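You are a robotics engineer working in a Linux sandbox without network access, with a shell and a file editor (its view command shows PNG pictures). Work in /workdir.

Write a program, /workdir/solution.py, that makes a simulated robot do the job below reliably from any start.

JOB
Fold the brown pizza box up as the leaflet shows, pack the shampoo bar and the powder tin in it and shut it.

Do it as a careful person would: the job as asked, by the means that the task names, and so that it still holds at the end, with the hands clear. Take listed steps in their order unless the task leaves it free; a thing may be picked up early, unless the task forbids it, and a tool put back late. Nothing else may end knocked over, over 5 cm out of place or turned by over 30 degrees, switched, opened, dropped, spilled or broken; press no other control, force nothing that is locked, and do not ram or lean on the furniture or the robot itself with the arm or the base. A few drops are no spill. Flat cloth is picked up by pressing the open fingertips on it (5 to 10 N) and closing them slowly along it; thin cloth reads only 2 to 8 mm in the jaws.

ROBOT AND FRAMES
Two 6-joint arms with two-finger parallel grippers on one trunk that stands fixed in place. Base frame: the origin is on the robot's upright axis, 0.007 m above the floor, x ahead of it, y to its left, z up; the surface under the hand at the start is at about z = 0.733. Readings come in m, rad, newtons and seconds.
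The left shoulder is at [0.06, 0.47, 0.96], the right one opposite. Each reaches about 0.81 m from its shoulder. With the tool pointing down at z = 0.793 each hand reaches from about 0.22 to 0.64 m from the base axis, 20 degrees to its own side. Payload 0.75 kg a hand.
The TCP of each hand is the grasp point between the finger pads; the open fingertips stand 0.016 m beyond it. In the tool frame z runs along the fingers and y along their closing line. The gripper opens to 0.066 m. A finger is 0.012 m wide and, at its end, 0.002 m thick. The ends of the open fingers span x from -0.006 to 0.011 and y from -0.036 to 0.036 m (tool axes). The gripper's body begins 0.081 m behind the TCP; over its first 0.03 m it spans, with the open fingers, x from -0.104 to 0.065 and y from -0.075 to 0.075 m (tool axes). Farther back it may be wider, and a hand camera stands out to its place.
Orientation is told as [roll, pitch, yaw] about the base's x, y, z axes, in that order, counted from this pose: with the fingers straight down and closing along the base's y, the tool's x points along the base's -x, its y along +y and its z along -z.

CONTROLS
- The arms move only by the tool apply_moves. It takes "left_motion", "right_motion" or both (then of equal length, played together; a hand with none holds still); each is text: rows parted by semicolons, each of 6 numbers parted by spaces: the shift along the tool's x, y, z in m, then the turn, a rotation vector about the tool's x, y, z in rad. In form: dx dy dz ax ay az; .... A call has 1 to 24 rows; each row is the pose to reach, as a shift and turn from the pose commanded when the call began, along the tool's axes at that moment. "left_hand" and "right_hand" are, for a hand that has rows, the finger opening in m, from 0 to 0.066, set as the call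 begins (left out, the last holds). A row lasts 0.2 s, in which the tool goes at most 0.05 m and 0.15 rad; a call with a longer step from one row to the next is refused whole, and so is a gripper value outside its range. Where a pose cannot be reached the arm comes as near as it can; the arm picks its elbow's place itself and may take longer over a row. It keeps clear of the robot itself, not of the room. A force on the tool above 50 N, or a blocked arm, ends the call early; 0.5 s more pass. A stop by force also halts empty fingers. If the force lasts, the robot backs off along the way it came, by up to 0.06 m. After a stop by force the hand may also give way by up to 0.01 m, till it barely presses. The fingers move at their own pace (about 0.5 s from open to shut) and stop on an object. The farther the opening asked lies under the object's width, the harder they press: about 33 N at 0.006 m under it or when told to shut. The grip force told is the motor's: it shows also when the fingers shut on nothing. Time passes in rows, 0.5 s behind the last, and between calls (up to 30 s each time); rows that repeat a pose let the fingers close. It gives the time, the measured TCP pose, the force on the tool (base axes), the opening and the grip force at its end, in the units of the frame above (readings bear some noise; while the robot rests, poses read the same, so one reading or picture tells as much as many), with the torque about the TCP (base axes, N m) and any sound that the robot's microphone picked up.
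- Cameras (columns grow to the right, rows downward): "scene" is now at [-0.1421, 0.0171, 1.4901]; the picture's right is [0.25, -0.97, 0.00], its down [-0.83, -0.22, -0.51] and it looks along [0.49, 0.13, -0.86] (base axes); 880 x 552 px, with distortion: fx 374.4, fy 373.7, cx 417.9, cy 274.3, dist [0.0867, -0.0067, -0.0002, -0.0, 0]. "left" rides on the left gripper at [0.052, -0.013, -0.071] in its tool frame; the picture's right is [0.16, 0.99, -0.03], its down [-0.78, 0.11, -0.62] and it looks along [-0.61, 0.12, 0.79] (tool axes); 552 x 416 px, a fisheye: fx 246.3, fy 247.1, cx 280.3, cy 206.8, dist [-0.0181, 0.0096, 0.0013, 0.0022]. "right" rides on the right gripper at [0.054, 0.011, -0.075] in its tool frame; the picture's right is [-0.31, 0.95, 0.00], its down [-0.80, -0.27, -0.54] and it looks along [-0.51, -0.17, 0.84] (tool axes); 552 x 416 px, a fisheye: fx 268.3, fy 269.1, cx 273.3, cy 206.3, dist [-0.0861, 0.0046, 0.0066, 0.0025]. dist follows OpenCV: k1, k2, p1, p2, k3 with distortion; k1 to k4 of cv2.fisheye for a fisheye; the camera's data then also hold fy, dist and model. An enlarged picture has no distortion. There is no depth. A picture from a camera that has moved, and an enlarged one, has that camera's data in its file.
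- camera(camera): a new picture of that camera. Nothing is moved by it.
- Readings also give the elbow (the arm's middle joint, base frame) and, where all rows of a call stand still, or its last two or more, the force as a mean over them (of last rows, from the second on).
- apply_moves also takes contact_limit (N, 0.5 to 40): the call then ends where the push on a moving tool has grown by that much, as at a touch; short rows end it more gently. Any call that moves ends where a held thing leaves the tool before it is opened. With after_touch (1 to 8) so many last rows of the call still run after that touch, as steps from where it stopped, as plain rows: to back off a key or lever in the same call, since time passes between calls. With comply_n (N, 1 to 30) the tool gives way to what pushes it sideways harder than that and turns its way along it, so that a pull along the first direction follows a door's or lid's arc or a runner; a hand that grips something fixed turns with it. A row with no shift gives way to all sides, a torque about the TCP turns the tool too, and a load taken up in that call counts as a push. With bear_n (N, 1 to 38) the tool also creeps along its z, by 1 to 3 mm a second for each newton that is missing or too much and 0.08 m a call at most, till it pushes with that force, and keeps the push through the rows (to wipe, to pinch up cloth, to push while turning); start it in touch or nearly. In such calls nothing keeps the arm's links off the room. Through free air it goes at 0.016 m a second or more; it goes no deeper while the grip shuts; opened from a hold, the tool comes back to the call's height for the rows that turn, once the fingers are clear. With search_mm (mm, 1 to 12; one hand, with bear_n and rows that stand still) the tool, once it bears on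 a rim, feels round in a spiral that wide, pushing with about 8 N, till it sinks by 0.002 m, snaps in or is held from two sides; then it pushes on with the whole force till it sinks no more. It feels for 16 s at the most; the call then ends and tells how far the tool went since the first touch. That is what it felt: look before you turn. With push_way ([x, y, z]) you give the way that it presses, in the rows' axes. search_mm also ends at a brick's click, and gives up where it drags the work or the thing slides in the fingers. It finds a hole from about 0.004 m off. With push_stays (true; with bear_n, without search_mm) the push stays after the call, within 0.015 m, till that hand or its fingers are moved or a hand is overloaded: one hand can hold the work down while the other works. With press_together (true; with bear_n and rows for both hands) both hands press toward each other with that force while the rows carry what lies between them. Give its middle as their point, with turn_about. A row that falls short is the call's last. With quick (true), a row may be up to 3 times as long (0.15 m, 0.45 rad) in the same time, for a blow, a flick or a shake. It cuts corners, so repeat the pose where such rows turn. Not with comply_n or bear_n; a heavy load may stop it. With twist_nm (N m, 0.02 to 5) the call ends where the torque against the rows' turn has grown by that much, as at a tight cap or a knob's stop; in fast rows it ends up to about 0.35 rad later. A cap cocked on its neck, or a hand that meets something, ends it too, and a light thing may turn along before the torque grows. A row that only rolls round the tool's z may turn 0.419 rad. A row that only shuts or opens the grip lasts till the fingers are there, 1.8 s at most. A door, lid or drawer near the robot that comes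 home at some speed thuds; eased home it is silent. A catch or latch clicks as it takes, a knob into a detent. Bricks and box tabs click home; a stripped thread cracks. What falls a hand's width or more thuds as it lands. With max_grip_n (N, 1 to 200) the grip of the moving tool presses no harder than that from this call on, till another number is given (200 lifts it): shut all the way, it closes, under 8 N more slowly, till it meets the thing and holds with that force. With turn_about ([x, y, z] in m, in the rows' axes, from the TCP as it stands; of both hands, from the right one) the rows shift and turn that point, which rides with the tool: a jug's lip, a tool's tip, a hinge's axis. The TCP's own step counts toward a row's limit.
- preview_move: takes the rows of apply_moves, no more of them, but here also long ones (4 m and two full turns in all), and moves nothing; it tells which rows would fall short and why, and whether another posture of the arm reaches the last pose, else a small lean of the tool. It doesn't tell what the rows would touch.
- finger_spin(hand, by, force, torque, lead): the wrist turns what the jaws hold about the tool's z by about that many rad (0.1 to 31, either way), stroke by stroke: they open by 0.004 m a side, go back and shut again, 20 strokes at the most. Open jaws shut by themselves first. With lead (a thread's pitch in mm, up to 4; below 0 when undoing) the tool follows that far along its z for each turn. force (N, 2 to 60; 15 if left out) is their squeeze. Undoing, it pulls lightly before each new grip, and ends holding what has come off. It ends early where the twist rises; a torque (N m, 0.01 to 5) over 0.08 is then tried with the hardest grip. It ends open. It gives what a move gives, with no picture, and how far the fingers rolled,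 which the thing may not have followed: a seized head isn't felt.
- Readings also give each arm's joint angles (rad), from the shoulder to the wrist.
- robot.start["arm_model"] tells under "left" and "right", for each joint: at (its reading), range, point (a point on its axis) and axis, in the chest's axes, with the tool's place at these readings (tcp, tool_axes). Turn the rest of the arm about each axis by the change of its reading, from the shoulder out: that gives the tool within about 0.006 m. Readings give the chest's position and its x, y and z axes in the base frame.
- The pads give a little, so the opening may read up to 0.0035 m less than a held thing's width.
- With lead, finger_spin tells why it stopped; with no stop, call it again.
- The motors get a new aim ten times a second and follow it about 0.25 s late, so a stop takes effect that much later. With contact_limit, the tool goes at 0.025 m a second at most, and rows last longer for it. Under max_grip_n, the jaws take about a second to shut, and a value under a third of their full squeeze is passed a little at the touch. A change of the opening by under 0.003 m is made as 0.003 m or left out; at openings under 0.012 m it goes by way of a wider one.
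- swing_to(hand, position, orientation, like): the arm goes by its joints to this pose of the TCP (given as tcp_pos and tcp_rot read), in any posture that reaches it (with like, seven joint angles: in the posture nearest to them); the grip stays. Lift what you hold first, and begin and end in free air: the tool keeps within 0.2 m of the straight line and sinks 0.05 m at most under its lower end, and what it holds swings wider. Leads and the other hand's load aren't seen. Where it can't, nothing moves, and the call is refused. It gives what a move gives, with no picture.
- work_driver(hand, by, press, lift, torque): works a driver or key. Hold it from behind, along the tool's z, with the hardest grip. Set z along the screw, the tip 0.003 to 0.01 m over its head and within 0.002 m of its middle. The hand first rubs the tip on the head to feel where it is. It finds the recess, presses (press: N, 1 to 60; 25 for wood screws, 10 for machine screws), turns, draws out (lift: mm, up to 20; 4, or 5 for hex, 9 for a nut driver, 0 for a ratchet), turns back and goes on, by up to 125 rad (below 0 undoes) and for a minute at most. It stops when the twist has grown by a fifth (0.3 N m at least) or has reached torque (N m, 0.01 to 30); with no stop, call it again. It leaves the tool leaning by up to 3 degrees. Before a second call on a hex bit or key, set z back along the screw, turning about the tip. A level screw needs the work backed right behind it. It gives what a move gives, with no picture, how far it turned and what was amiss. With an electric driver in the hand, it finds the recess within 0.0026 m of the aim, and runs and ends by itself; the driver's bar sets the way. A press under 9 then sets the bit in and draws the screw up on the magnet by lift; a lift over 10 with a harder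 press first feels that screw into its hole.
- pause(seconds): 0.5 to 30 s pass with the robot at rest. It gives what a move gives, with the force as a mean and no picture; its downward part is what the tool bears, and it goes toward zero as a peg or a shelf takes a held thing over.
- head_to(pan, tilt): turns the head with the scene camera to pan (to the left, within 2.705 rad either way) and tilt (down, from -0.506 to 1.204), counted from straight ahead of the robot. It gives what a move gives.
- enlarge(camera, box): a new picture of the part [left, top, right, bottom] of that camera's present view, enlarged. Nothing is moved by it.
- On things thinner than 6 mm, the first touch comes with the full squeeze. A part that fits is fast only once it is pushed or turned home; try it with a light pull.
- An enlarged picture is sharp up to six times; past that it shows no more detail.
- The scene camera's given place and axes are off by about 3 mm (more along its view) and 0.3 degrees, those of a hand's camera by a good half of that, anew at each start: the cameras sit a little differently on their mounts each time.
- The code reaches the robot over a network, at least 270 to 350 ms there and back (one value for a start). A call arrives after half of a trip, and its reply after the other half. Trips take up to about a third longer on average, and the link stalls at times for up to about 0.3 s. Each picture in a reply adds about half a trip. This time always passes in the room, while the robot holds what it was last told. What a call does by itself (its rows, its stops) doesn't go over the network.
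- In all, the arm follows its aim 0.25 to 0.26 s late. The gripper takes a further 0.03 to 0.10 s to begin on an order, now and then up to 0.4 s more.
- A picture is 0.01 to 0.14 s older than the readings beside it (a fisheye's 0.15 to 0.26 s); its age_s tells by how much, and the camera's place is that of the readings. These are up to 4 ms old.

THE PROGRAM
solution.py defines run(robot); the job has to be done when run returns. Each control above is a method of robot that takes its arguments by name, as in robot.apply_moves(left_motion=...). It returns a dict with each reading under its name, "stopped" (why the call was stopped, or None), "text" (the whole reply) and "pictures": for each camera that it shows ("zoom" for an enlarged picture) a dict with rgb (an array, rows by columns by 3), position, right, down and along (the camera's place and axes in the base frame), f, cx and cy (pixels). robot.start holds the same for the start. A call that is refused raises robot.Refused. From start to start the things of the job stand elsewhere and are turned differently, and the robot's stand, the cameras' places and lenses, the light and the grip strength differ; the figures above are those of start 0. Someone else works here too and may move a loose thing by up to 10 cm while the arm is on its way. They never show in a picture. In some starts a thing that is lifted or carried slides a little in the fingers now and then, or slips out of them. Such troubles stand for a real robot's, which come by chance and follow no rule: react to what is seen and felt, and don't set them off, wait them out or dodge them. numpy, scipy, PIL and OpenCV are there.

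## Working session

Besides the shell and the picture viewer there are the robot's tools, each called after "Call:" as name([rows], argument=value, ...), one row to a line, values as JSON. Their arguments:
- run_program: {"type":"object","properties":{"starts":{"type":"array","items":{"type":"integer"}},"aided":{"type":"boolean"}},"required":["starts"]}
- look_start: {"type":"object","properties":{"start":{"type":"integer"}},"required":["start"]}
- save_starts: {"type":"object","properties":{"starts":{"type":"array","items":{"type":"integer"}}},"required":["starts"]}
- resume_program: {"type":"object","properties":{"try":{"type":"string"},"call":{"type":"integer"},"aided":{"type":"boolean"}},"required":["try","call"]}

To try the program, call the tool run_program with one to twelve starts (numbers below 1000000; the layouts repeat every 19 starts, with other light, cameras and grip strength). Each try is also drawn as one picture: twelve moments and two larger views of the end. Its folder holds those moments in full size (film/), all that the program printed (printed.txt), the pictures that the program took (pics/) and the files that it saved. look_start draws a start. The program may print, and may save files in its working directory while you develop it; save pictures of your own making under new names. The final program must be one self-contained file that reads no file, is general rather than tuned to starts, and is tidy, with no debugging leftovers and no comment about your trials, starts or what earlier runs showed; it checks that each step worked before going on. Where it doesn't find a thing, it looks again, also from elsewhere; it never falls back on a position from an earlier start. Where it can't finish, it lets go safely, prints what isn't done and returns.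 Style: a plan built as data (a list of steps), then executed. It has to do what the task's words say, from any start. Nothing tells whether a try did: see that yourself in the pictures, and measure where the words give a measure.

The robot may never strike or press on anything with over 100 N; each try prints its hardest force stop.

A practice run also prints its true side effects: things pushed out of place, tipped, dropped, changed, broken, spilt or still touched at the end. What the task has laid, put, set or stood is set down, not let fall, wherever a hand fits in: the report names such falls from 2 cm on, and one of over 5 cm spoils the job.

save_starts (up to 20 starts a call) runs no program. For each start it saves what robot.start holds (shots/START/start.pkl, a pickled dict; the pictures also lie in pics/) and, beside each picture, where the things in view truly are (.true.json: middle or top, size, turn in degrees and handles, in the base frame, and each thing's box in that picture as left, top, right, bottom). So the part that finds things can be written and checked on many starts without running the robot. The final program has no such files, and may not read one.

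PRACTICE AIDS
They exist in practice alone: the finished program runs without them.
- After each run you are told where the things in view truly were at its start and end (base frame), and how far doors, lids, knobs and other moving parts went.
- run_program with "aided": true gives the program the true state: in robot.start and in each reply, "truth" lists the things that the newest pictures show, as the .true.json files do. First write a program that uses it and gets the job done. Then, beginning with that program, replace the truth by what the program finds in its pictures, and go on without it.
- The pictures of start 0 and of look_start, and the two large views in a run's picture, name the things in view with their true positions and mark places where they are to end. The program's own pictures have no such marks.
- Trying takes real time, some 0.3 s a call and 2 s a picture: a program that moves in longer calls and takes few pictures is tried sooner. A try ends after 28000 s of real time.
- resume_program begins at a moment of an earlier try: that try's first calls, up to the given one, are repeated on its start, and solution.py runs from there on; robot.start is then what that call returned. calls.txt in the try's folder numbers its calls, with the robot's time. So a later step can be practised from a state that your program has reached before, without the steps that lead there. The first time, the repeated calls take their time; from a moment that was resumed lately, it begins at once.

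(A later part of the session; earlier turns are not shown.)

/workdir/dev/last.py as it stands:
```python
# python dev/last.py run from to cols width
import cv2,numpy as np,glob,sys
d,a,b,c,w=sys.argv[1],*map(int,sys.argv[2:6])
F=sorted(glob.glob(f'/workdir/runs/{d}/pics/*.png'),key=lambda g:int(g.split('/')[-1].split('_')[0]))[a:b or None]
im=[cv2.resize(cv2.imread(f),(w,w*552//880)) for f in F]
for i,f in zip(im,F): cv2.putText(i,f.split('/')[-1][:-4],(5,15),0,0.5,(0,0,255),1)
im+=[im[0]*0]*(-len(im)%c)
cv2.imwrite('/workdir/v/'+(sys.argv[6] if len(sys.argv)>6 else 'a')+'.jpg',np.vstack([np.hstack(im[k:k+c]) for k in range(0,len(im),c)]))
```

```bash
cd /workdir && ls runs/118_start217/pics/*.png | sed 's/.*\///' | tr '\n' ' '; echo; sed -n 160,295p runs/118_start217/calls.txt | cut -c1-220
```

```text
000_left.png 000_right.png 000_scene.png 002_scene.png 008_scene.png 009_zoom.png 010_zoom.png 014_right.png 018_right.png 022_right.png 026_right.png 030_right.png 034_right.png 038_right.png 042_right.png 050_left.png 054_left.png 058_left.png 062_left.png 066_left.png 069_left.png 073_left.png 077_left.png 080_zoom.png 081_scene.png 082_zoom.png 083_zoom.png 087_zoom.png 098_zoom.png 099_scene.png 100_zoom.png 101_zoom.png 102_zoom.png 106_zoom.png 121_zoom.png 136_zoom.png 153_zoom.png 161_zoom.png 168_zoom.png 171_zoom.png 172_zoom.png 173_zoom.png 177_zoom.png 183_zoom.png 187_zoom.png 208_zoom.png 209_zoom.png 210_zoom.png 214_zoom.png 228_zoom.png 244_zoom.png 258_zoom.png 272_zoom.png 286_zoom.png 287_scene.png 288_zoom.png 289_scene.png 290_zoom.png 291_scene.png 292_zoom.png 300_zoom.png 301_scene.png 302_zoom.png 303_scene.png 304_zoom.png 305_scene.png 306_zoom.png 308_scene.png 311_zoom.png 312_scene.png 313_zoom.png 314_scene.png 315_zoom.png 316_scene.png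 317_zoom.png 319_scene.png 322_zoom.png 323_scene.png 324_zoom.png 325_scene.png 326_zoom.png 327_scene.png 328_zoom.png 330_scene.png 
160 309.8 s apply_moves
161 311.3 s apply_moves
162 313.2 s apply_moves
163 314.6 s apply_moves
164 316.1 s apply_moves
165 318.0 s apply_moves
166 319.3 s apply_moves
167 320.5 s apply_moves
168 322.0 s apply_moves
169 323.4 s apply_moves
170 324.9 s apply_moves
171 326.5 s apply_moves
172 328.0 s apply_moves
173 329.3 s apply_moves
174 330.7 s apply_moves
175 331.2 s enlarge
176 332.4 s enlarge
177 333.0 s enlarge
178 335.5 s apply_moves
179 337.3 s apply_moves
180 337.7 s enlarge
181 341.1 s apply_moves
182 342.2 s apply_moves
183 343.7 s apply_moves
184 345.1 s apply_moves
185 347.4 s apply_moves
186 348.7 s apply_moves
187 350.1 s apply_moves
188 355.8 s apply_moves
189 357.3 s apply_moves
190 358.5 s apply_moves
191 360.3 s apply_moves
192 362.5 s apply_moves
193 362.8 s enlarge
194 365.4 s apply_moves
195 366.4 s apply_moves
196 368.1 s apply_moves
197 369.5 s apply_moves
198 371.8 s apply_moves
199 373.8 s apply_moves
200 375.1 s apply_moves
201 376.1 s apply_moves
202 377.6 s apply_moves
203 383.4 s apply_moves
204 384.9 s apply_moves
205 386.1 s apply_moves
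206 388.0 s apply_moves
207 390.1 s apply_moves
208 390.5 s enlarge
209 392.9 s apply_moves
210 394.0 s apply_moves
211 395.4 s apply_moves
212 396.9 s apply_moves
213 399.1 s apply_moves
214 400.4 s apply_moves
215 401.8 s apply_moves
216 407.5 s apply_moves
217 408.9 s apply_moves
218 410.2 s apply_moves
219 411.4 s apply_moves
220 413.5 s apply_moves
221 413.8 s enlarge
222 416.3 s apply_moves
223 417.3 s apply_moves
224 418.9 s apply_moves
225 420.4 s apply_moves
226 422.6 s apply_moves
227 423.9 s apply_moves
228 425.4 s apply_moves
229 431.1 s apply_moves
230 432.6 s apply_moves
231 433.8 s apply_moves
232 435.1 s apply_moves
233 437.1 s apply_moves
234 437.4 s enlarge
235 439.9 s apply_moves
236 441.1 s apply_moves
237 442.8 s apply_moves
238 444.4 s apply_moves
239 447.9 s apply_moves
240 449.1 s apply_moves
241 450.6 s apply_moves
242 456.3 s apply_moves
243 457.7 s apply_moves
244 458.9 s apply_moves
245 460.2 s apply_moves
246 462.3 s apply_moves
247 462.6 s enlarge
248 464.0 s camera
249 464.7 s enlarge
250 466.1 s camera
251 466.9 s enlarge
252 468.3 s camera
253 469.7 s enlarge
254 472.2 s apply_moves
255 473.7 s apply_moves
256 475.2 s apply_moves
257 476.4 s apply_moves
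258 480.1 s apply_moves
259 481.9 s apply_moves
260 483.8 s apply_moves
261 484.1 s enlarge
262 485.6 s camera
263 486.3 s enlarge
264 487.8 s camera
265 488.7 s enlarge
266 490.1 s camera
267 491.4 s enlarge
268 494.2 s head_to
269 494.6 s camera
270 496.6 s apply_moves
271 498.4 s apply_moves
272 498.8 s enlarge
273 500.3 s camera
274 501.0 s enlarge
275 502.6 s camera
276 503.6 s enlarge
277 505.0 s camera
278 506.4 s enlarge
279 509.3 s head_to
280 509.6 s camera
281 511.7 s apply_moves
282 513.6 s apply_moves
283 514.0 s enlarge
284 515.4 s camera
285 516.1 s enlarge
286 517.6 s camera
287 518.6 s enlarge
288 520.0 s camera
289 521.4 s enlarge
290 524.0 s head_to
291 524.4 s camera
292 526.4 s apply_moves
293 528.2 s apply_moves
294 530.1 s apply_moves
295 532.0 s apply_moves
```

```bash
cd /workdir && cat src/20_robot.py src/50_job.py
```

```text
# --------------------------------------------------------------------------------------- robot

SHOULDERS = {'left': np.array([60, 470, 960.]), 'right': np.array([60, -470, 960.])}
UPPER_ARM, FOREARM, ELBOW_SKEW = 305.85, 300.0, 0.196
TCP_TO_TIP = pose((3, 0, 16))
WRIST_TO_TIP = np.array([3, 0, 215.7])
JOINT_LOW = np.array([-3.05, -1.81, 0.035, -3.05, -1.83, -3.05])
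JOINT_HIGH = np.array([3.05, 1.22, 3.1, 3.05, 2.19, 3.05])
JOINT_LAG = np.array([5.4, 12.5, 6.5, 2, 1.3, 6]) / 1000
JOINT_SAG = np.array([0, 9, -4, 0, 6, 0]) / 1000
JOINT_STIFFNESS = np.array([43, 265, 227, 78, 37, 10.4]) * 1000
WIDE_OPEN, FULL_SQUEEZE = 66, 200
ROWS_PER_CALL, ROW_STRIDE, ROW_SWIVEL = 24, 46, 8.2
HAND_BODY = (((-36, -78, -128), (30, 78, -97)), ((35, -26, -104), (63, 26, -76)),
             ((-107, -22, -166), (-43, 22, -121)), ((-36, -40, -216), (30, 40, -128)))
FINGER_LEVELS = (0, 5, 10, 16, 22, 29, 36, 44, 53, 97)
PLATE_CORNER = np.array([179, 700, 834.])
PLATE = (np.eye(4), np.array([[(-400, -700, 700)], [PLATE_CORNER]]))
NO_PUSH = np.zeros(3)

Stroke = namedtuple('Stroke', 'arm path push', defaults=[None])


def hand_blocks(opening):
    """Low and high corners of blocks that fill a hand's shape, in the fingertips' axes."""
    blocks = list(HAND_BODY)
    for start, end in zip(FINGER_LEVELS, FINGER_LEVELS[1:]):
        half, thick = (np.interp(end, (0, 53, 97), sizes) for sizes in ((5.5, 24, 28), (3, 24, 27)))
        for inner in (opening / 2, -opening / 2 - thick):
            blocks.append(((-half, inner, -end), (half, inner + thick, -start)))
    return np.array(blocks, float).swapaxes(0, 1)


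def plate_gap(place):
    """How far the body of a hand stays off the plate that the robot's arms stand on."""
    points = carry(place, list(itertools.product(*np.linspace(*HAND_BODY[0], 9).T)))
    return np.linalg.norm(np.maximum(points - PLATE_CORNER, 0), axis=1).min()


class Arm:
    """One arm. Its poses are those of the point between the fingertips."""

    def __init__(self, link, name):
        self.link, self.name = link, name
        self.sense = 1 if name == 'right' else -1
        self.shoulder = SHOULDERS[name]
        self.rest = pose((300, -500 * self.sense, 1020), upright(0, 0, 0))
        self.offsets, self.mount, self.drop = np.zeros(6), np.eye(4), 0
        self.lead, self.push = np.zeros(6), NO_PUSH
        self.command = self.aim = self.first_reading = self.reading
        self.wanted = self.joints_for(self.aim)

    def told(self, key):
        return np.array(self.link.reply[f'{self.name}_{key}'], float)

    @property
    def reading(self):
        axes = Rotation.from_euler('xyz', self.told('tcp_rot')).as_matrix() @ upright(0, 0, 0)
        return pose(self.told('tcp_pos') * 1000, axes) @ TCP_TO_TIP

    @property
    def tip(self):
        """Where the fingertips truly are."""
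        return shifted(self.pose_at(self.joints_for(self.reading) + self.offsets), -self.drop * Z)

    @property
    def miss(self):
        return self.tip[:3, 3] - self.aim[:3, 3]

    @property
    def opening(self):
        return float(self.told('gripper_width')) * 1000

    @property
    def parked(self):
        return np.allclose(self.aim, self.rest)

    def chain(self, joints):
        """Each joint's axis and a point on it, and the pose of the fingertips."""
        angles = np.degrees(joints + (0, ELBOW_SKEW, -ELBOW_SKEW, 0, 0, 0))
        ways = (self.sense * Z, Y, Y, self.sense * Z, Y, self.sense * Z)
        axes, point, lines = np.eye(3), self.shoulder, []
        for angle, way, length in zip(angles, ways, (0, UPPER_ARM, FOREARM, 0, 0, 0)):
            lines.append((axes @ way, point))
            axes = axes @ turn(angle * way)
            point = point + length * axes[:, 2]
        return np.array(lines), pose(point + axes @ WRIST_TO_TIP, axes)

    def pose_at(self, joints):
        return self.chain(joints)[1]

    def screens(self):
        """Poses and corners of blocks that cover the hand and the arm's two links."""
        lines = self.chain(self.joints_for(self.tip))[0]
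        links = [(pose(start, pointing(end - start, lines[1, 0])),
                  np.array([[(-half, -half, -half)], [(half, half, FOREARM + half)]]))
                 for start, end, half in zip(lines[1:3, 1], lines[2:4, 1], (62, 40))]
        return [(self.tip, hand_blocks(self.opening) + [[[-3]], [[3]]]), *links]

    def stretch(self, place):
        """How far a pose takes the wrist from the shoulder."""
        return np.linalg.norm(carry(place, -WRIST_TO_TIP) - self.shoulder)

    def drawn_in(self, place):
        """A pose, brought toward the shoulder on its own level if it lies beyond reach."""
        wrist = carry(place, -WRIST_TO_TIP) - self.shoulder
        excess = np.hypot(*wrist[:2]) - np.sqrt((UPPER_ARM + FOREARM - 4) ** 2 - wrist[2] ** 2)
        return shifted(place, -max(excess, 0) * unit(wrist * (1, 1, 0)))

    def eased(self, place):
        """A pose, leant a little toward the shoulder if that is needed to reach it."""
        axis = unit(np.cross(self.shoulder - place[:3, 3], place[:3, 2]))
        for lean in np.arange(0, 9, 0.5):
            leant = swung(place[:3, 3], lean * axis) @ place
            if self.stretch(leant) < UPPER_ARM + FOREARM - 3:
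                return leant
        raise Trouble(f'the work is out of reach of the {self.name} hand')

    def joints_for(self, place):
        wrist = carry(place, -WRIST_TO_TIP) - self.shoulder
        straightness = (wrist @ wrist - UPPER_ARM ** 2 - FOREARM ** 2) / (2 * UPPER_ARM * FOREARM)
        bend = np.arccos(np.clip(straightness, -1, 1))
        waist = np.arctan2(wrist[1], wrist[0])
        upper = (np.arctan2(np.hypot(*wrist[:2]), wrist[2])
                 - np.arctan2(FOREARM * np.sin(bend), UPPER_ARM + FOREARM * np.cos(bend)))
        hand = (turn(np.degrees(waist) * Z) @ turn(np.degrees(upper + bend) * Y)).T @ place[:3, :3]
        return np.array([self.sense * waist, upper - ELBOW_SKEW, bend + ELBOW_SKEW,
                         self.sense * np.arctan2(hand[1, 2], hand[0, 2]),
                         np.arccos(np.clip(hand[2, 2], -1, 1)),
                         self.sense * np.arctan2(hand[2, 1], -hand[2, 0])])

    def leeway(self, place):
        """Least angle (rad) by which a pose stays off the joints' ends and a straight arm."""
        joints = self.joints_for(place)
        return min(*(joints - JOINT_LOW), *(JOINT_HIGH - joints),
                   joints[2] - ELBOW_SKEW - 0.1, joints[4] - 0.05)

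    def roomiest(self, choices, points):
        """Of some axes, the first that leave the joints room at all the points, else the best."""
        return max(choices, key=lambda axes: min(0.25, *(self.leeway(pose(point, axes))
                                                         for point in points)))

    def orders_for(self, path, push):
        """What to command so that the soft joints follow a path and end pushing as asked."""
        push = self.push if push is None else np.asarray(push, float)
        orders = []
        for place, force in zip(path, np.linspace(self.push, push, len(path) + 1)[1:]):
            joints = self.joints_for(shifted(place, self.drop * Z))
            lines = self.chain(joints)[0]
            joints += np.cross(lines[:, 0], place[:3, 3] - lines[:, 1]) @ force / JOINT_STIFFNESS
            self.lead = np.clip(self.lead + 4 * (joints - self.wanted), -JOINT_LAG, JOINT_LAG)
            self.wanted = joints
            orders.append(self.pose_at(joints - self.offsets - JOINT_SAG + self.lead))
        self.aim, self.push = path[-1], push
        return orders

    def motion_for(self, orders):
        """The argument of apply_moves that takes this arm through some commanded poses."""
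        start, *ends = (place @ inverse(TCP_TO_TIP) for place in (self.command, *orders))
        rows = [difference(start, end) * np.repeat([0.001, np.radians(1)], 3) for end in ends]
        return {f'{self.name}_motion': '; '.join(' '.join(map('{:.6f}'.format, row)) for row in rows)}

    def renew_push(self):
        """Gives its last command again: a stop of either arm takes the push from both."""
        order, self.command = self.command, self.reading
        orders, = subdivided([[self.command, order]], ROW_STRIDE, ROW_SWIVEL, 2)
        self.link.call('apply_moves', **self.motion_for(orders))
        self.command = order

    def move(self, *path, push=None, grip=None, squeeze=FULL_SQUEEZE, **pace):
        """Goes through the poses in straight lines; with none it stays and works the grip."""
        jaws = None if grip is None else {f'{self.name}_hand': min(grip, WIDE_OPEN) / 1000,
                                          'max_grip_n': squeeze}
        self.link.play(Stroke(self, path or [self.aim], push), jaws=jaws, **pace)

    def grip_card(self, *path, **manner):
        """Shuts the jaws on the faces of a panel."""
        self.move(*path, grip=0, **manner)
        if self.opening >= 16:
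            self.move(rows=4)
        if not 0.6 < self.opening < 16:
            raise Trouble('the card is not between the fingers')

    def travel(self, *path, grip=None):
        """Goes through free air, rolling the hand the way round that its wrist allows."""
        route, path = [], list(map(self.drawn_in, path))
        for start, end in zip((self.aim, *path), path):
            rolls = self.joints_for(start)[5], self.joints_for(end)[5]
            tilt = unit(np.cross(start[:3, 2], end[:3, 2])) * np.degrees(
                np.arccos(np.clip(start[:3, 2] @ end[:3, 2], -1, 1)))
            way = end[:3, 3] - start[:3, 3]
            count = 1 + int(max(np.linalg.norm(way) / 35, np.linalg.norm(tilt) / 5,
                                abs(rolls[1] - rolls[0]) / 0.11))
            for share in np.arange(1, count) / count:
                joints = self.joints_for(pose(start[:3, 3] + share * way,
                                              turn(share * tilt) @ start[:3, :3]))
                joints[5] = np.interp(share, (0, 1), rolls)
                joints[1:3] += np.array([-0.5, 1]) * max(0, 0.35 - joints[2])
                route.append(self.pose_at(joints))
            route.append(end)
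        self.move(*route, push=NO_PUSH, grip=grip, stride=42, swivel=7.8)

    def settle(self):
        """Comes at the aim with every joint from a known side, to tell what is truly commanded."""
        aim = self.aim
        aside = self.pose_at(self.joints_for(aim) - 2.5 * JOINT_LAG * (1, 1, -1, 1, 1, 1))
        self.move(aside, aside, aim, aim, aim)
        self.command = self.pose_at(self.joints_for(self.reading) - JOINT_SAG + self.lead)

    def give_way(self, unloaded):
        """Takes up the pose in which a broken-off move has left the arm."""
        self.aim, self.push = self.tip, NO_PUSH
        if unloaded:
            self.command = self.reading

    def gauge(self):
        """Learns its error in height from a touch on something that lies exactly at the aim."""
        self.drop = np.clip(self.drop + self.miss[2], -4, 4)

    def hop(self, target, level, grip=None):
        """Rises to a height, crosses over and comes down to a pose in free air."""
        above = [shifted(place, (level - place[2, 3]) * Z)
                 for place in (self.aim, target) if place[2, 3] < level - 1]
        self.travel(*above, target, grip=grip)
        self.settle()

    def park(self):
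        if not self.parked:
            self.travel(self.rest)

    def unwind(self):
        """Parks the arm, by way of its joints if its wrist has come to bend the other way."""
        joints = np.delete(self.told('joint angles'), 2)
        if np.abs(joints - self.joints_for(self.reading)).max() > 1:
            self.link.call('swing_to', hand=self.name, position=(self.rest[:3, 3] / 1000).tolist(),
                           orientation=[0, 0, 0],
                           like=np.insert(self.joints_for(self.rest), 2, 0).tolist())
            self.give_way(unloaded=True)
        self.park()


class Link:
    """The robot's controls: both arms, moved alone or together, and the cameras."""

    def __init__(self, robot):
        self.robot, self.reply = robot, robot.start
        self.left, self.right = Arm(self, 'left'), Arm(self, 'right')
        self.clicks = 0

    def call(self, control, **arguments):
        try:
            reply = getattr(self.robot, control)(**arguments)
        except self.robot.Refused as refusal:
            raise Trouble(f'{control} was refused: {refusal}') from refusal
        self.reply = {**self.reply, **reply}
        self.clicks += str(reply.get('heard')).count('click')
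        return reply

    def play(self, *strokes, jaws=None, stride=30, swivel=5.7, rows=1):
        """Plays the strokes together, with at least so many rows from one pose to the next."""
        arms = [stroke.arm for stroke in strokes]
        paths = subdivided([[stroke.arm.aim, *stroke.path] for stroke in strokes],
                           stride, swivel, rows)
        paths = [list(map(arm.eased, path)) for arm, path in zip(arms, paths)]
        orders = [stroke.arm.orders_for(path, stroke.push) for stroke, path in zip(strokes, paths)]
        while orders[0]:
            orders = subdivided([[arm.command, *rest] for arm, rest in zip(arms, orders)],
                                ROW_STRIDE, ROW_SWIVEL)
            done = self.send(arms, [rest[:ROWS_PER_CALL] for rest in orders], jaws or {})
            orders, jaws = [rest[done:] for rest in orders], None
        for arm in arms:
            if np.linalg.norm(arm.miss) > 25:
                arm.give_way(unloaded=True)
                raise Trouble(f'the {arm.name} hand did not get where it was sent')

    def send(self, arms, orders, jaws):
        """One call of apply_moves. Returns how many of its rows are done with."""
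        motions = ChainMap(*(arm.motion_for(rows) for arm, rows in zip(arms, orders)))
        reply = self.call('apply_moves', **motions, **jaws)
        stop = reply['stopped'] or ''
        ending = stop or ''.join(re.findall(r'\w+ hand out of reach.*', reply['text']))
        row = re.search(r'row (\d+)', ending)
        done = int(row[1]) if row else len(orders[0])
        for arm, rows in zip(arms, orders):
            arm.command = arm.reading if stop or ending and not arm.push.any() else rows[done - 1]
        if 'left the tool' in stop:
            for arm in {self.left, self.right} - set(arms):
                arm.renew_push()
            return max(done - 1, 1)
        if not ending or re.search(r'short by 0\.00\d* m and 0\.0(?:[0-3]\d*)? rad', ending):
            return done
        for arm in (self.left, self.right) if stop else arms:
            arm.give_way(unloaded=bool(stop))
        raise Trouble(ending)


# ---------------------------------------------------------------------- looking and calibrating

BENCH = np.array([420, -50, 742.])
HEAD_POSES = ((0, 0.95), (-0.4, 0.85), (0.4, 0.85))
GOOD_LIKENESS, FINE_LIKENESS = 0.6, 0.87
OVER_WALLS = 80
KEPT_BEND = 0.62
ARM_PLAY = np.repeat([0.5, 0.12], 3)

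Sighting = namedtuple('Sighting', 'arm joints hand scale')


class Job:
    """The robot and what is known of the work."""

    def __init__(self, robot):
        self.link = Link(robot)
        self.arms = self.left, self.right = self.link.left, self.link.right
        self.head_poses = itertools.cycle(HEAD_POSES)
        self.scene_fix, self.calibrated = np.eye(4), False
        self.box = self.overview = self.stand = self.goal = None
        self.clutter, self.bends, self.goods, self.picks = np.empty((0, 3)), {}, {}, []

    def level(self, height):
        return self.box.place[2, 3] + height

    def lifted(self, place, height=OVER_WALLS):
        return shifted(place, max(0, self.level(height) - place[2, 3]) * Z)

    def expect(self, angles):
        self.box = self.box.folded(angles)

    def overbend(self, crease, usual):
        """How far to bend a crease so that it rests upright, going by how it sprang back before."""
        if crease in self.bends and self.box.angles[crease] > 70:
            usual = self.bends[crease] + (90 - self.box.angles[crease]) / KEPT_BEND
        self.bends[crease] = min(usual, 174)
        return self.bends[crease]

    def view(self, picture, fix):
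        axes = np.stack([picture[key] for key in ('right', 'down', 'along')], axis=1)
        place = pose(np.array(picture['position']) * 1000, Rotation.from_matrix(axes).as_matrix())
        screens = [PLATE, *self.left.screens(), *self.right.screens()]
        return View(picture['rgb'], fix @ place, picture, screens)

    def picture(self, camera):
        return self.link.call('camera', camera=camera)['pictures'][camera]

    def hand_view(self, arm):
        hand = shifted(arm.tip, arm.drop * Z) @ arm.mount
        return self.view(self.picture(arm.name), hand @ inverse(arm.reading))

    def survey(self):
        self.overview = self.view(self.picture('scene'), self.scene_fix)
        return self.overview

    def turn_head(self):
        pan, tilt = next(self.head_poses)
        self.link.call('head_to', pan=pan, tilt=tilt)
        self.survey()

    def close_up(self, points, margin=14):
        """An enlarged picture of the scene that takes in the given points."""
        pixels, size = self.overview.project(points), self.overview.size
        low, high = pixels.min(axis=0) - margin, pixels.max(axis=0) + margin
        half = np.clip(max((high - low) / size), 1 / 6, 1) * size / 2
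        middle = np.clip((low + high) / 2, half, size - half)
        frame = [int(edge) for edge in (*(middle - half), *(middle + half))]
        reply = self.link.call('enlarge', camera='scene', box=frame)
        return self.view(reply['pictures']['zoom'], self.scene_fix)

    def close_up_around(self, middle, reach):
        return self.close_up(middle + np.r_[reach, 0] * [(-1, -1, 0), (-1, 1, 0), (1, 0, 0)], 4)

    def box_view(self):
        return self.close_up(self.box.outline())

    def seek(self, swivel, shift):
        """Finds the box roughly, turned and shifted by up to so much from where it last was."""
        middle, grain = np.r_[BENCH[:2], self.box.place[2, 3]], 4
        box, plan = self.box, self.survey().from_above(middle, (400, 800), grain)
        for turns in (range(-swivel, swivel + 1, 4), (-2, 0, 2)):
            box = searched(box, plan, turns, reach=shift / grain)
        return fitted(box, self.overview, reaches=(5, 3, 2))

    def examine(self, guess, ranges):
        """A guess of the box, fitted to a close view of it, and how well it then suits that."""
        view, freedoms = self.close_up(guess.outline()), SLIDING if self.calibrated else LEVEL
        box = fitted(guess, view, freedoms)
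        for _ in range(2):
            box = measured(box, view, freedoms, ranges)
            if likeness(box, view) > FINE_LIKENESS:
                break
        return box, likeness(box, view)

    def look(self, ranges=None):
        """Measures where the box stands, and the given creases within their ranges of angles.

        The worse it suits the picture, the farther around it is searched for.
        """
        ranges, wall, lid = ranges or {}, self.box.angles['back wall'], self.box.angles['lid']
        if wall > 0:
            ranges = {'back wall': (wall - 20, min(wall + 15, 90)), 'lid': (lid - 4, lid + 4),
                      **ranges}
        box, score = self.examine(self.box, ranges)
        for enough, swivel, shift in ((0.82, 16, 48), (0.72, 60, 160), (GOOD_LIKENESS, 88, 800)):
            if score < enough:
                rival, rival_score = self.examine(self.seek(swivel, shift), ranges)
                if rival_score > score + 0.04:
                    box, score = rival, rival_score
        if score < GOOD_LIKENESS:
            if all(arm.parked for arm in self.arms):
                self.turn_head()
            raise Trouble('the box is not to be made out')
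        self.box = box
        return box


def find_blank(job):
    job.turn_head()
    for arm in job.arms:
        arm.settle()
        arm.park()
    job.box = Box(pose(BENCH))
    job.box = job.seek(180, 800)
    job.look()


def certainty(blank, view, hand):
    """A matrix that scales an error of the hand's pose by how surely its camera would show it."""
    edges = visible_edges(blank, view)
    points = carry(inverse(hand), blank.edge_points(edges.chosen, edges.flat))
    slopes = edges.weights * np.array([
        np.sum((view.project(carry(hand @ nudge(step), points)) - edges.pixels) * edges.normals, 1)
        for step in np.eye(6)])
    doubt = np.linalg.inv(slopes @ slopes.T + 1e-4 * np.eye(6)) + np.diag(ARM_PLAY ** 2)
    return np.linalg.cholesky(np.linalg.inv(doubt)).T


def viewpoints(job, arm, count=8):
    """Poses from which the hand's camera sees the blank well, in very different postures."""
    camera = job.view(job.link.robot.start['pictures'][arm.name], inverse(arm.first_reading))
    choices = []
    for x, y, height, forward, outward, spin in np.random.default_rng(0).uniform(
            (320, -330, 70, -25, -5, -160), (410, 150, 190, 10, 45, 160), (1000, 6)):
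        place = pose((x, y, job.box.place[2, 3] + height),
                     upright(forward, -arm.sense * outward, spin))
        joints = arm.joints_for(place)
        if arm.leeway(place) > 0.25 and joints[4] * np.cos(joints[3]) > 0.3 and len(choices) < 300:
            view = camera.moved(place @ camera.place, [PLATE, (place, hand_blocks(WIDE_OPEN))])
            choices.append((np.linalg.det(certainty(job.box, view, place)), joints))
    if len(choices) < 4 * count:
        raise Trouble(f'the {arm.name} hand has no good view of the blank')
    choices.sort(key=lambda choice: -choice[0])
    postures = np.array([joints for _, joints in choices[:len(choices) // 4]])
    chosen = [postures[0]]
    while len(chosen) < count:
        apart = np.linalg.norm((postures[:, None] - chosen) * (2, 2, 2, 2, 2, 1), axis=2)
        chosen.append(postures[apart.min(axis=1).argmax()])
    return [arm.pose_at(joints) for joints in sorted(chosen, key=lambda joints: joints[5])]


def solve_offsets(job, sightings, blank):
    """Fits the arms' joint offsets, their cameras' mounts and the blank's pose to the sightings.

    Returns the blank's pose and by how many standard errors each sighting disagrees.
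    """
    spread = np.r_[np.tile(np.repeat([0.02, 0.05, 1.5, 0.2], 3), 2), 15, 15, 10, 1]

    def adopt(numbers):
        numbers = numbers * spread
        for arm, own in zip(job.arms, numbers[:24].reshape(2, 12)):
            arm.offsets, arm.mount = own[:6], nudge(own[6:])
        return blank @ pose(numbers[24:27], turn(numbers[27] * Z))

    def misses(numbers):
        place = adopt(numbers)
        return np.concatenate([
            scale @ difference(place @ hand, arm.pose_at(joints + arm.offsets) @ arm.mount)
            for arm, joints, hand, scale in sightings] + [numbers])

    result = least_squares(misses, np.zeros(28), loss='soft_l1', f_scale=2, max_nfev=20)
    return adopt(result.x), np.sqrt(np.mean(result.fun[:-28].reshape(-1, 6) ** 2, axis=1))


def calibrate(job):
    """Uses the flat blank as a target to bring both arms and the scene camera into agreement."""
    before = blank = job.look()
    sightings, misses = [], [np.inf]
    for arm in (job.right, job.left):
        for place in viewpoints(job, arm):
            arm.travel(place, grip=WIDE_OPEN)
            arm.settle()
            view, hand = job.hand_view(arm), arm.tip @ arm.mount
            guesses = blank, searched(blank, view, (-4, 0, 4), FLOATING)
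            seen = max((fitted(guess, view, FLOATING, (), (24, 16, 10, 6, 3, 2))
                        for guess in guesses), key=lambda box: support(box, view))
            if support(seen, view) > 20 and likeness(seen, view) > GOOD_LIKENESS:
                sightings.append(Sighting(arm, arm.joints_for(arm.reading),
                                          inverse(seen.place) @ hand, certainty(seen, view, hand)))
                found, misses = solve_offsets(job, sightings, before.place)
                blank = blank.moved(found)
        arm.park()
    view = job.box_view()
    drift = np.abs(difference(before.place, fitted(before, view).place)).max()
    fewest = min(sum(sighting.arm is arm for sighting in sightings) for arm in job.arms)
    job.calibrated = drift < 1 and fewest >= 5 and np.median(misses) < 3
    if job.calibrated:
        apparent = fitted(before, view, FLOATING, (), (8, 4, 3, 2))
        job.scene_fix = blank.place @ inverse(apparent.place) @ job.scene_fix
        job.box = blank
        job.survey()
```

```bash
cd /workdir && cat src/90_plan.py src/30_box.py; sed -n 318,382p src/60_fold.py
```

```text
# ------------------------------------------------------------------------------------- the plan
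# A step is tried until its check passes. If it never does, work goes back to the step named in
# `setback`, and from there on whatever no longer passes its check is done again.

Step = namedtuple('Step', 'name action arguments check prepare tries setback',
                  defaults=[None, 4, None])
MOST_SETBACKS = 4


def blank_found(job):
    return job.box is not None


def calibrated(job):
    return job.calibrated


def folded_to(crease, least, span=(0, 115), others=()):
    """A check that a crease, looked for within a span of angles, rests at no less than one."""
    return lambda job: job.look({**dict(others), crease: span}).angles[crease] >= least


def side_upright(side):
    return folded_to(f'{side} side', 72, (45, 110), {f'{side} {end} ear': (-45, 4) for end in ENDS})


def ear_in(side, end):
    return folded_to(f'{side} {end} ear', 62, (-45, 115), {f'{side} side': (66, 96)})


def standing_at(stand):
    return lambda job: slide_box(job, stand)


FRONT_CHECK = Step('see that the front wall holds', clear_view, (), front_locked,
                   tries=1, setback='roll and lock the front wall')
PLAN = [
    Step('find the flat box', find_blank, (), blank_found),
    Step('calibrate on it', calibrate, (), calibrated),
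    Step('raise the far side', raise_side, ('far',), folded_to('far side', 52), tow_blank),
    Step('crease the far side', crease_side, ('far',), side_upright('far'),
         standing_at(SIDE_STAND)),
    Step('raise the near side', raise_side, ('near',), folded_to('near side', 52),
         standing_at(SIDE_STAND)),
    Step('crease the near side', crease_side, ('near',), side_upright('near'),
         standing_at(SIDE_STAND)),
    *(Step(f'fold the {side} {end} ear in', fold_ear, (side, end, tilt),
           ear_in(side, end), standing_at(EAR_STAND))
      for side, end, tilt in (('far', 'front', 6), ('far', 'back', 0),
                              ('near', 'front', -18), ('near', 'back', 0))),
    Step('raise the front wall', raise_front, (), folded_to('front wall', 28, (0, 100)),
         standing_at(EAR_STAND)),
    Step('roll and lock the front wall', lock_front, (), front_locked, roll_front, tries=7),
    Step('raise the back wall', raise_back_wall, (), folded_to('back wall', 22, (0, 70))),
    FRONT_CHECK,
    Step('fold the near wing', fold_lid_panel, ('near wing', (-104, -228), -5, (90, 90), 108),
         folded_to('near wing', 40), standing_at(WING_STAND)),
    Step('fold the far wing', fold_lid_panel, ('far wing', (104, -228), 5, (65, 65), 108),
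         folded_to('far wing', 35), standing_at(PACKING_STAND)),
    *(Step(f'crease the {side} wing', crease_wing, (side,), folded_to(f'{side} wing', 85),
           standing_at(stand), tries=6)
      for side, stand in (('far', PACKING_STAND), ('near', OFF_PLATE_STAND))),
    Step('raise the back wall anew', raise_back_wall, (), folded_to('back wall', 22, (0, 70)),
         clear_view),
    FRONT_CHECK,
    Step('fold the flap', fold_lid_panel, ('flap', (0, -286), 0, (None, 20), 119),
         folded_to('flap', 45), standing_at(PACKING_STAND)),
    FRONT_CHECK,
    *(Step(f'pack the {name}', pack, (name,), packed(name), standing_at(PACKING_STAND), tries=7)
      for name in GOODS),
    Step('crease the lid', crease_lid, (), folded_to('lid', 23, (0, 70)),
         standing_at(PACKING_STAND)),
    Step('shut the lid', press_lid, (), stays_shut, tuck_flap, tries=3),
]


def let_go(job):
    """Both hands release what they hold and draw back from it, as far as they will go."""
    def widening(arm):
        return min(36, WIDE_OPEN - arm.opening) if arm.opening > 0.6 else 0

    def ease_off(arm):
        spread = widening(arm) / 2 * abs(arm.aim[2, 1])
        arm.move(shifted(arm.aim, (3 + spread) * Z), push=NO_PUSH, rows=3)

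    def release(arm):
        arm.move(grip=max(0, arm.opening + widening(arm)), rows=3)

    def draw_back(arm):
        arm.travel(shifted(arm.aim @ pose(-50 * Z), 25 * Z))

    def rise(arm):
        arm.travel(job.lifted(arm.aim, 200))

    for arm in (job.right, job.left):
        low = job.box is not None and arm.aim[2, 3] < job.level(250)
        for stage in [ease_off, release, draw_back, rise] * int(low) + [Arm.unwind, Arm.settle]:
            with contextlib.suppress(Trouble):
                stage(arm)


def perform(job, step, begun):
    """Does a step until its check passes. One that was begun before may be done already."""
    for _ in range(step.tries):
        before = job.box
        try:
            if begun and step.check(job):
                return True
            if step.prepare:
                step.prepare(job)
            step.action(job, *step.arguments)
            if step.check(job):
                return True
            print(f'Trying to {step.name}: the check did not pass.')
        except (Trouble, ValueError, cv2.error) as trouble:
            print(f'Trying to {step.name}: {trouble}.')
            let_go(job)
            job.box, begun = before and job.box.folded(before.angles), True
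    return False


def run(robot):
    job, names = Job(robot), [step.name for step in PLAN]
    index = furthest = setbacks = 0
    while index < len(PLAN):
        step, furthest = PLAN[index], max(index, furthest)
        if perform(job, step, begun=index < furthest):
            index += 1
        elif step.setback and setbacks < MOST_SETBACKS:
            index, setbacks = names.index(step.setback), setbacks + 1
        else:
            let_go(job)
            print('Not done:', '; '.join(names[index:]) + '.')
            return
    print('The box is folded, packed and shut.')
# ------------------------------------------------------------------------------------- the box
# The box's own axes start on the table under the middle of its base: x goes to the far side and
# y to the front wall. Outlines are those of the flat blank and begin with the panel's crease.

Panel = namedtuple('Panel', 'parent crease outline')
CARD = 3.0
HALF_WIDTH, HALF_LENGTH, WALL = 81.5, 76.6, 48.0
EAR_CREASE, ROLL_CREASE, FRONT_EDGE, LID_CREASE, FLAP_CREASE = 73.3, 131.4, 177.5, -124.6, -267.7
SIDES, ENDS = {'far': 1, 'near': -1}, {'front': 1, 'back': -1}


def blank_panels():
    def strip(parent, crease, start, end, half, end_half):
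        return Panel(parent, crease,
                     np.array([(-half, start), (half, start), (end_half, end), (-end_half, end)]))

    panels = {
        'base': strip(None, None, -HALF_LENGTH, HALF_LENGTH, HALF_WIDTH, HALF_WIDTH),
        'front wall': strip('base', 'front wall', HALF_LENGTH, HALF_LENGTH + WALL, 82.3, 82.3),
        'wall top': strip('front wall', 'roll', HALF_LENGTH + WALL, ROLL_CREASE, 78.5, 78.5),
        'inner wall': strip('wall top', 'roll', ROLL_CREASE, FRONT_EDGE, 78.5, 76),
        'back wall': strip('base', 'back wall', -HALF_LENGTH, LID_CREASE, HALF_WIDTH, HALF_WIDTH),
        'lid': strip('back wall', 'lid', LID_CREASE, FLAP_CREASE, 77, 77),
        'flap': strip('lid', 'flap', FLAP_CREASE, -306.8, 72.5, 61)}
    for side, sign in SIDES.items():
        for name, parent, outline in (
                ('side', 'base', [(81.5, -73.3), (81.5, 73.3), (129.6, 73.3), (129.6, -73.3)]),
                ('front ear', f'{side} side',
                 [(84.4, 73.3), (127.7, 73.3), (127.7, 112.5), (117.8, 132.9), (84.4, 132.9)]),
                ('back ear', f'{side} side',
                 [(84.4, -73.3), (127.7, -73.3), (127.7, -108), (118, -128.7), (84.4, -128.7)]),
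                ('wing', 'lid', [(77, -260.5), (77, -130.5), (88, -133), (97, -140), (105.5, -151),
                                 (117.3, -174), (117.3, -245)])):
            name = f'{side} {name}'
            panels[name] = Panel(parent, name, np.array(outline) * (sign, 1))
    return panels


def outward_normals(outline):
    normals = unit(np.roll(outline, -1, axis=0) - outline) @ [[0, -1], [1, 0]]
    return normals * np.sign(normals[0] @ (outline[0] - outline.mean(axis=0)))


def half_planes(outline):
    normals = outward_normals(outline)
    return np.resize(np.c_[normals, np.sum(normals * outline, axis=1)], (7, 3)).T


def within_panels(flat):
    """For each panel, which of its row of points (x, y of the flat blank) lie on it."""
    return (flat @ BOUNDS[:, :2] < BOUNDS[:, 2:]).all(axis=2)


def edge_samples(spacing=7):
    """Points along all outlines: each one's panel, place and outward normal."""
    rows = []
    for index, (_, _, outline) in enumerate(PANELS.values()):
        for start, end, normal in zip(outline, np.roll(outline, -1, 0), outward_normals(outline)):
            count = max(1, int(np.linalg.norm(end - start) / spacing))
            rows += [(index, *(start + (end - start) * (k + 0.5) / count), 0, *normal, 0)
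                     for k in range(count)]
    rows = np.array(rows)
    return rows[:, 0].astype(int), rows[:, 1:4], rows[:, 4:]


PANELS = blank_panels()
CREASES = {name: (np.r_[outline[0], 0], np.cross(Z, np.r_[outward_normals(outline)[0], 0]))
           for name, (_, _, outline) in PANELS.items()}
BOUNDS = np.array([half_planes(panel.outline) for panel in PANELS.values()])
EDGE_PANEL, EDGE_POINT, EDGE_NORMAL = edge_samples()
EDGE_IS_CUT = ~within_panels((EDGE_POINT + EDGE_NORMAL)[None, :, :2]).any(axis=0)


class Box:
    """Where the box stands and how far each of its creases is folded."""

    def __init__(self, place, angles=None):
        self.place = place
        self.angles = angles or {panel.crease: 0.0 for panel in PANELS.values()}

    def at(self, point, axes=np.eye(3)):
        return self.place @ pose(point, axes)

    def way(self, vector):
        return self.place[:3, :3] @ vector

    def folded(self, angles):
        return Box(self.place, {**self.angles, **angles})

    def moved(self, place):
        return Box(place, self.angles)

    def frames(self):
        """For each panel, the pose that takes its flat outline to the middle of its card."""
        frames = {}
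        for name, panel in PANELS.items():
            point, axis = CREASES[name]
            parent = frames[panel.parent] if panel.parent else self.at(CARD / 2 * Z)
            frames[name] = parent @ swung(point, axis * self.angles[panel.crease])
        return frames

    def stack(self):
        return np.array(list(self.frames().values()))

    def edge_points(self, chosen, flat):
        frames = self.stack()[EDGE_PANEL[chosen]]
        return np.einsum('nij,...nj->...ni', frames[:, :3, :3], flat) + frames[:, :3, 3]

    def outline(self):
        return self.edge_points(slice(None), EDGE_POINT)

    def first_hit(self, eye, points):
        """What share of the way to each point the line of sight goes before it meets card."""
        frames = self.stack()
        local = (np.r_[[eye], points] - frames[:, None, :3, 3]) @ frames[:, :3, :3]
        start, way = local[:, :1], local[:, 1:] - local[:, :1]
        share = (np.sign(start[..., 2]) * CARD / 2 - start[..., 2]) / (way[..., 2] + 1e-9)
        met = within_panels((start + share[..., None] * way)[..., :2]) & (share > 0)
        return np.where(met, share, np.inf).min(axis=0)


def fold_ear(job, side, end, tilt):
    """Grips an ear from above and turns it so far in that it springs back to a right angle.

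    The hand is tilted along the ear by as much as keeps it clear of the other hand.
    """
    arm, panel, across, along = job.right, f'{side} {end} ear', SIDES[side], ENDS[end]

    def grasp(angle, height=28):
        outward = np.array([-across * sin(angle), along * cos(angle), 0])
        return job.box.at((across * HALF_WIDTH, along * EAR_CREASE, height) + 42 * outward,
                          turn(heading(-across * outward) * Z) @ upright(tilt, 0, 0))

    start = job.box.angles[panel]
    arm.travel(with_axes(job.box.at((0, -30, OVER_WALLS)), arm.aim))
    hold_blank(job, -across)
    arm.travel(with_axes(arm.aim, grasp(start)))
    arm.hop(grasp(start, 64), job.level(64), 44)
    job.look()
    top = job.overbend(panel, 155)
    arm.move(grasp(start, 64), grasp(start), stride=15)
    arm.grip_card(squeeze=12, rows=6)
    arm.move(*map(grasp, np.linspace(start, top, 24)), swivel=7.5)
    arm.move(*map(grasp, np.linspace(top, 92, 11)), swivel=7.5)
    arm.move(grip=30, rows=3)
    arm.move(grasp(100, 64))
    job.expect({panel: 85})


# ------------------------------------------------------------------------ front and back walls

TABS = 2
CLEAR_OF_FRONT = (-22, -90)


def on_inner_wall(wall, roll, reach):
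    """A point on the outside of the inner wall, near its near end and `reach` from its crease."""
    frame = Box(np.eye(4)).folded({'front wall': wall, 'roll': roll}).frames()['inner wall']
    return carry(frame, (-50, ROLL_CREASE + reach, -CARD / 2))


def raise_front(job):
    """The right hand tips the blank by its near side; the left gets under the front wall.

    As the wall comes up, the box is slid toward the left hand into the room that this frees.
    """
    left, right, opening = job.left, job.right, 34
    goal = stand_place(job, ROLLING_STAND)
    axes = left.roomiest([leaning(azimuth, 42, 90) for azimuth in (90, 82, 75, 100, 110)],
                         np.linspace(carry(job.box.place, (-50, 180, 10)),
                                     carry(goal, (-50, 50, 80)), 8))

    def scoop(point, place=None):
        place = job.box.place if place is None else place
        return pose(carry(place, point) - axes[:, 1] * opening / 2, axes)

    unpin(job, left)
    take_side(job, 'near', *CLEAR_OF_FRONT)
    left.hop(scoop((-50, 200, 40)), job.level(OVER_WALLS), opening)
    start = job.look().place
    held = right.aim
    right.move(shifted(held, 14 * Z), rows=3)
    left.move(scoop((-50, 194, 40)), scoop((-50, 192, 8)))
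    left.move(scoop((-50, 188, 1.5)), rows=3)
    left.move(scoop((-50, 164, 1.5)), stride=5)
    job.link.play(Stroke(left, [scoop(on_inner_wall(15, 8, 32))]), Stroke(right, [held], -4 * Z),
```

```bash
cd /workdir && python dev/last.py 118_start217 48 55 3 600
```

```text
(no output)
```

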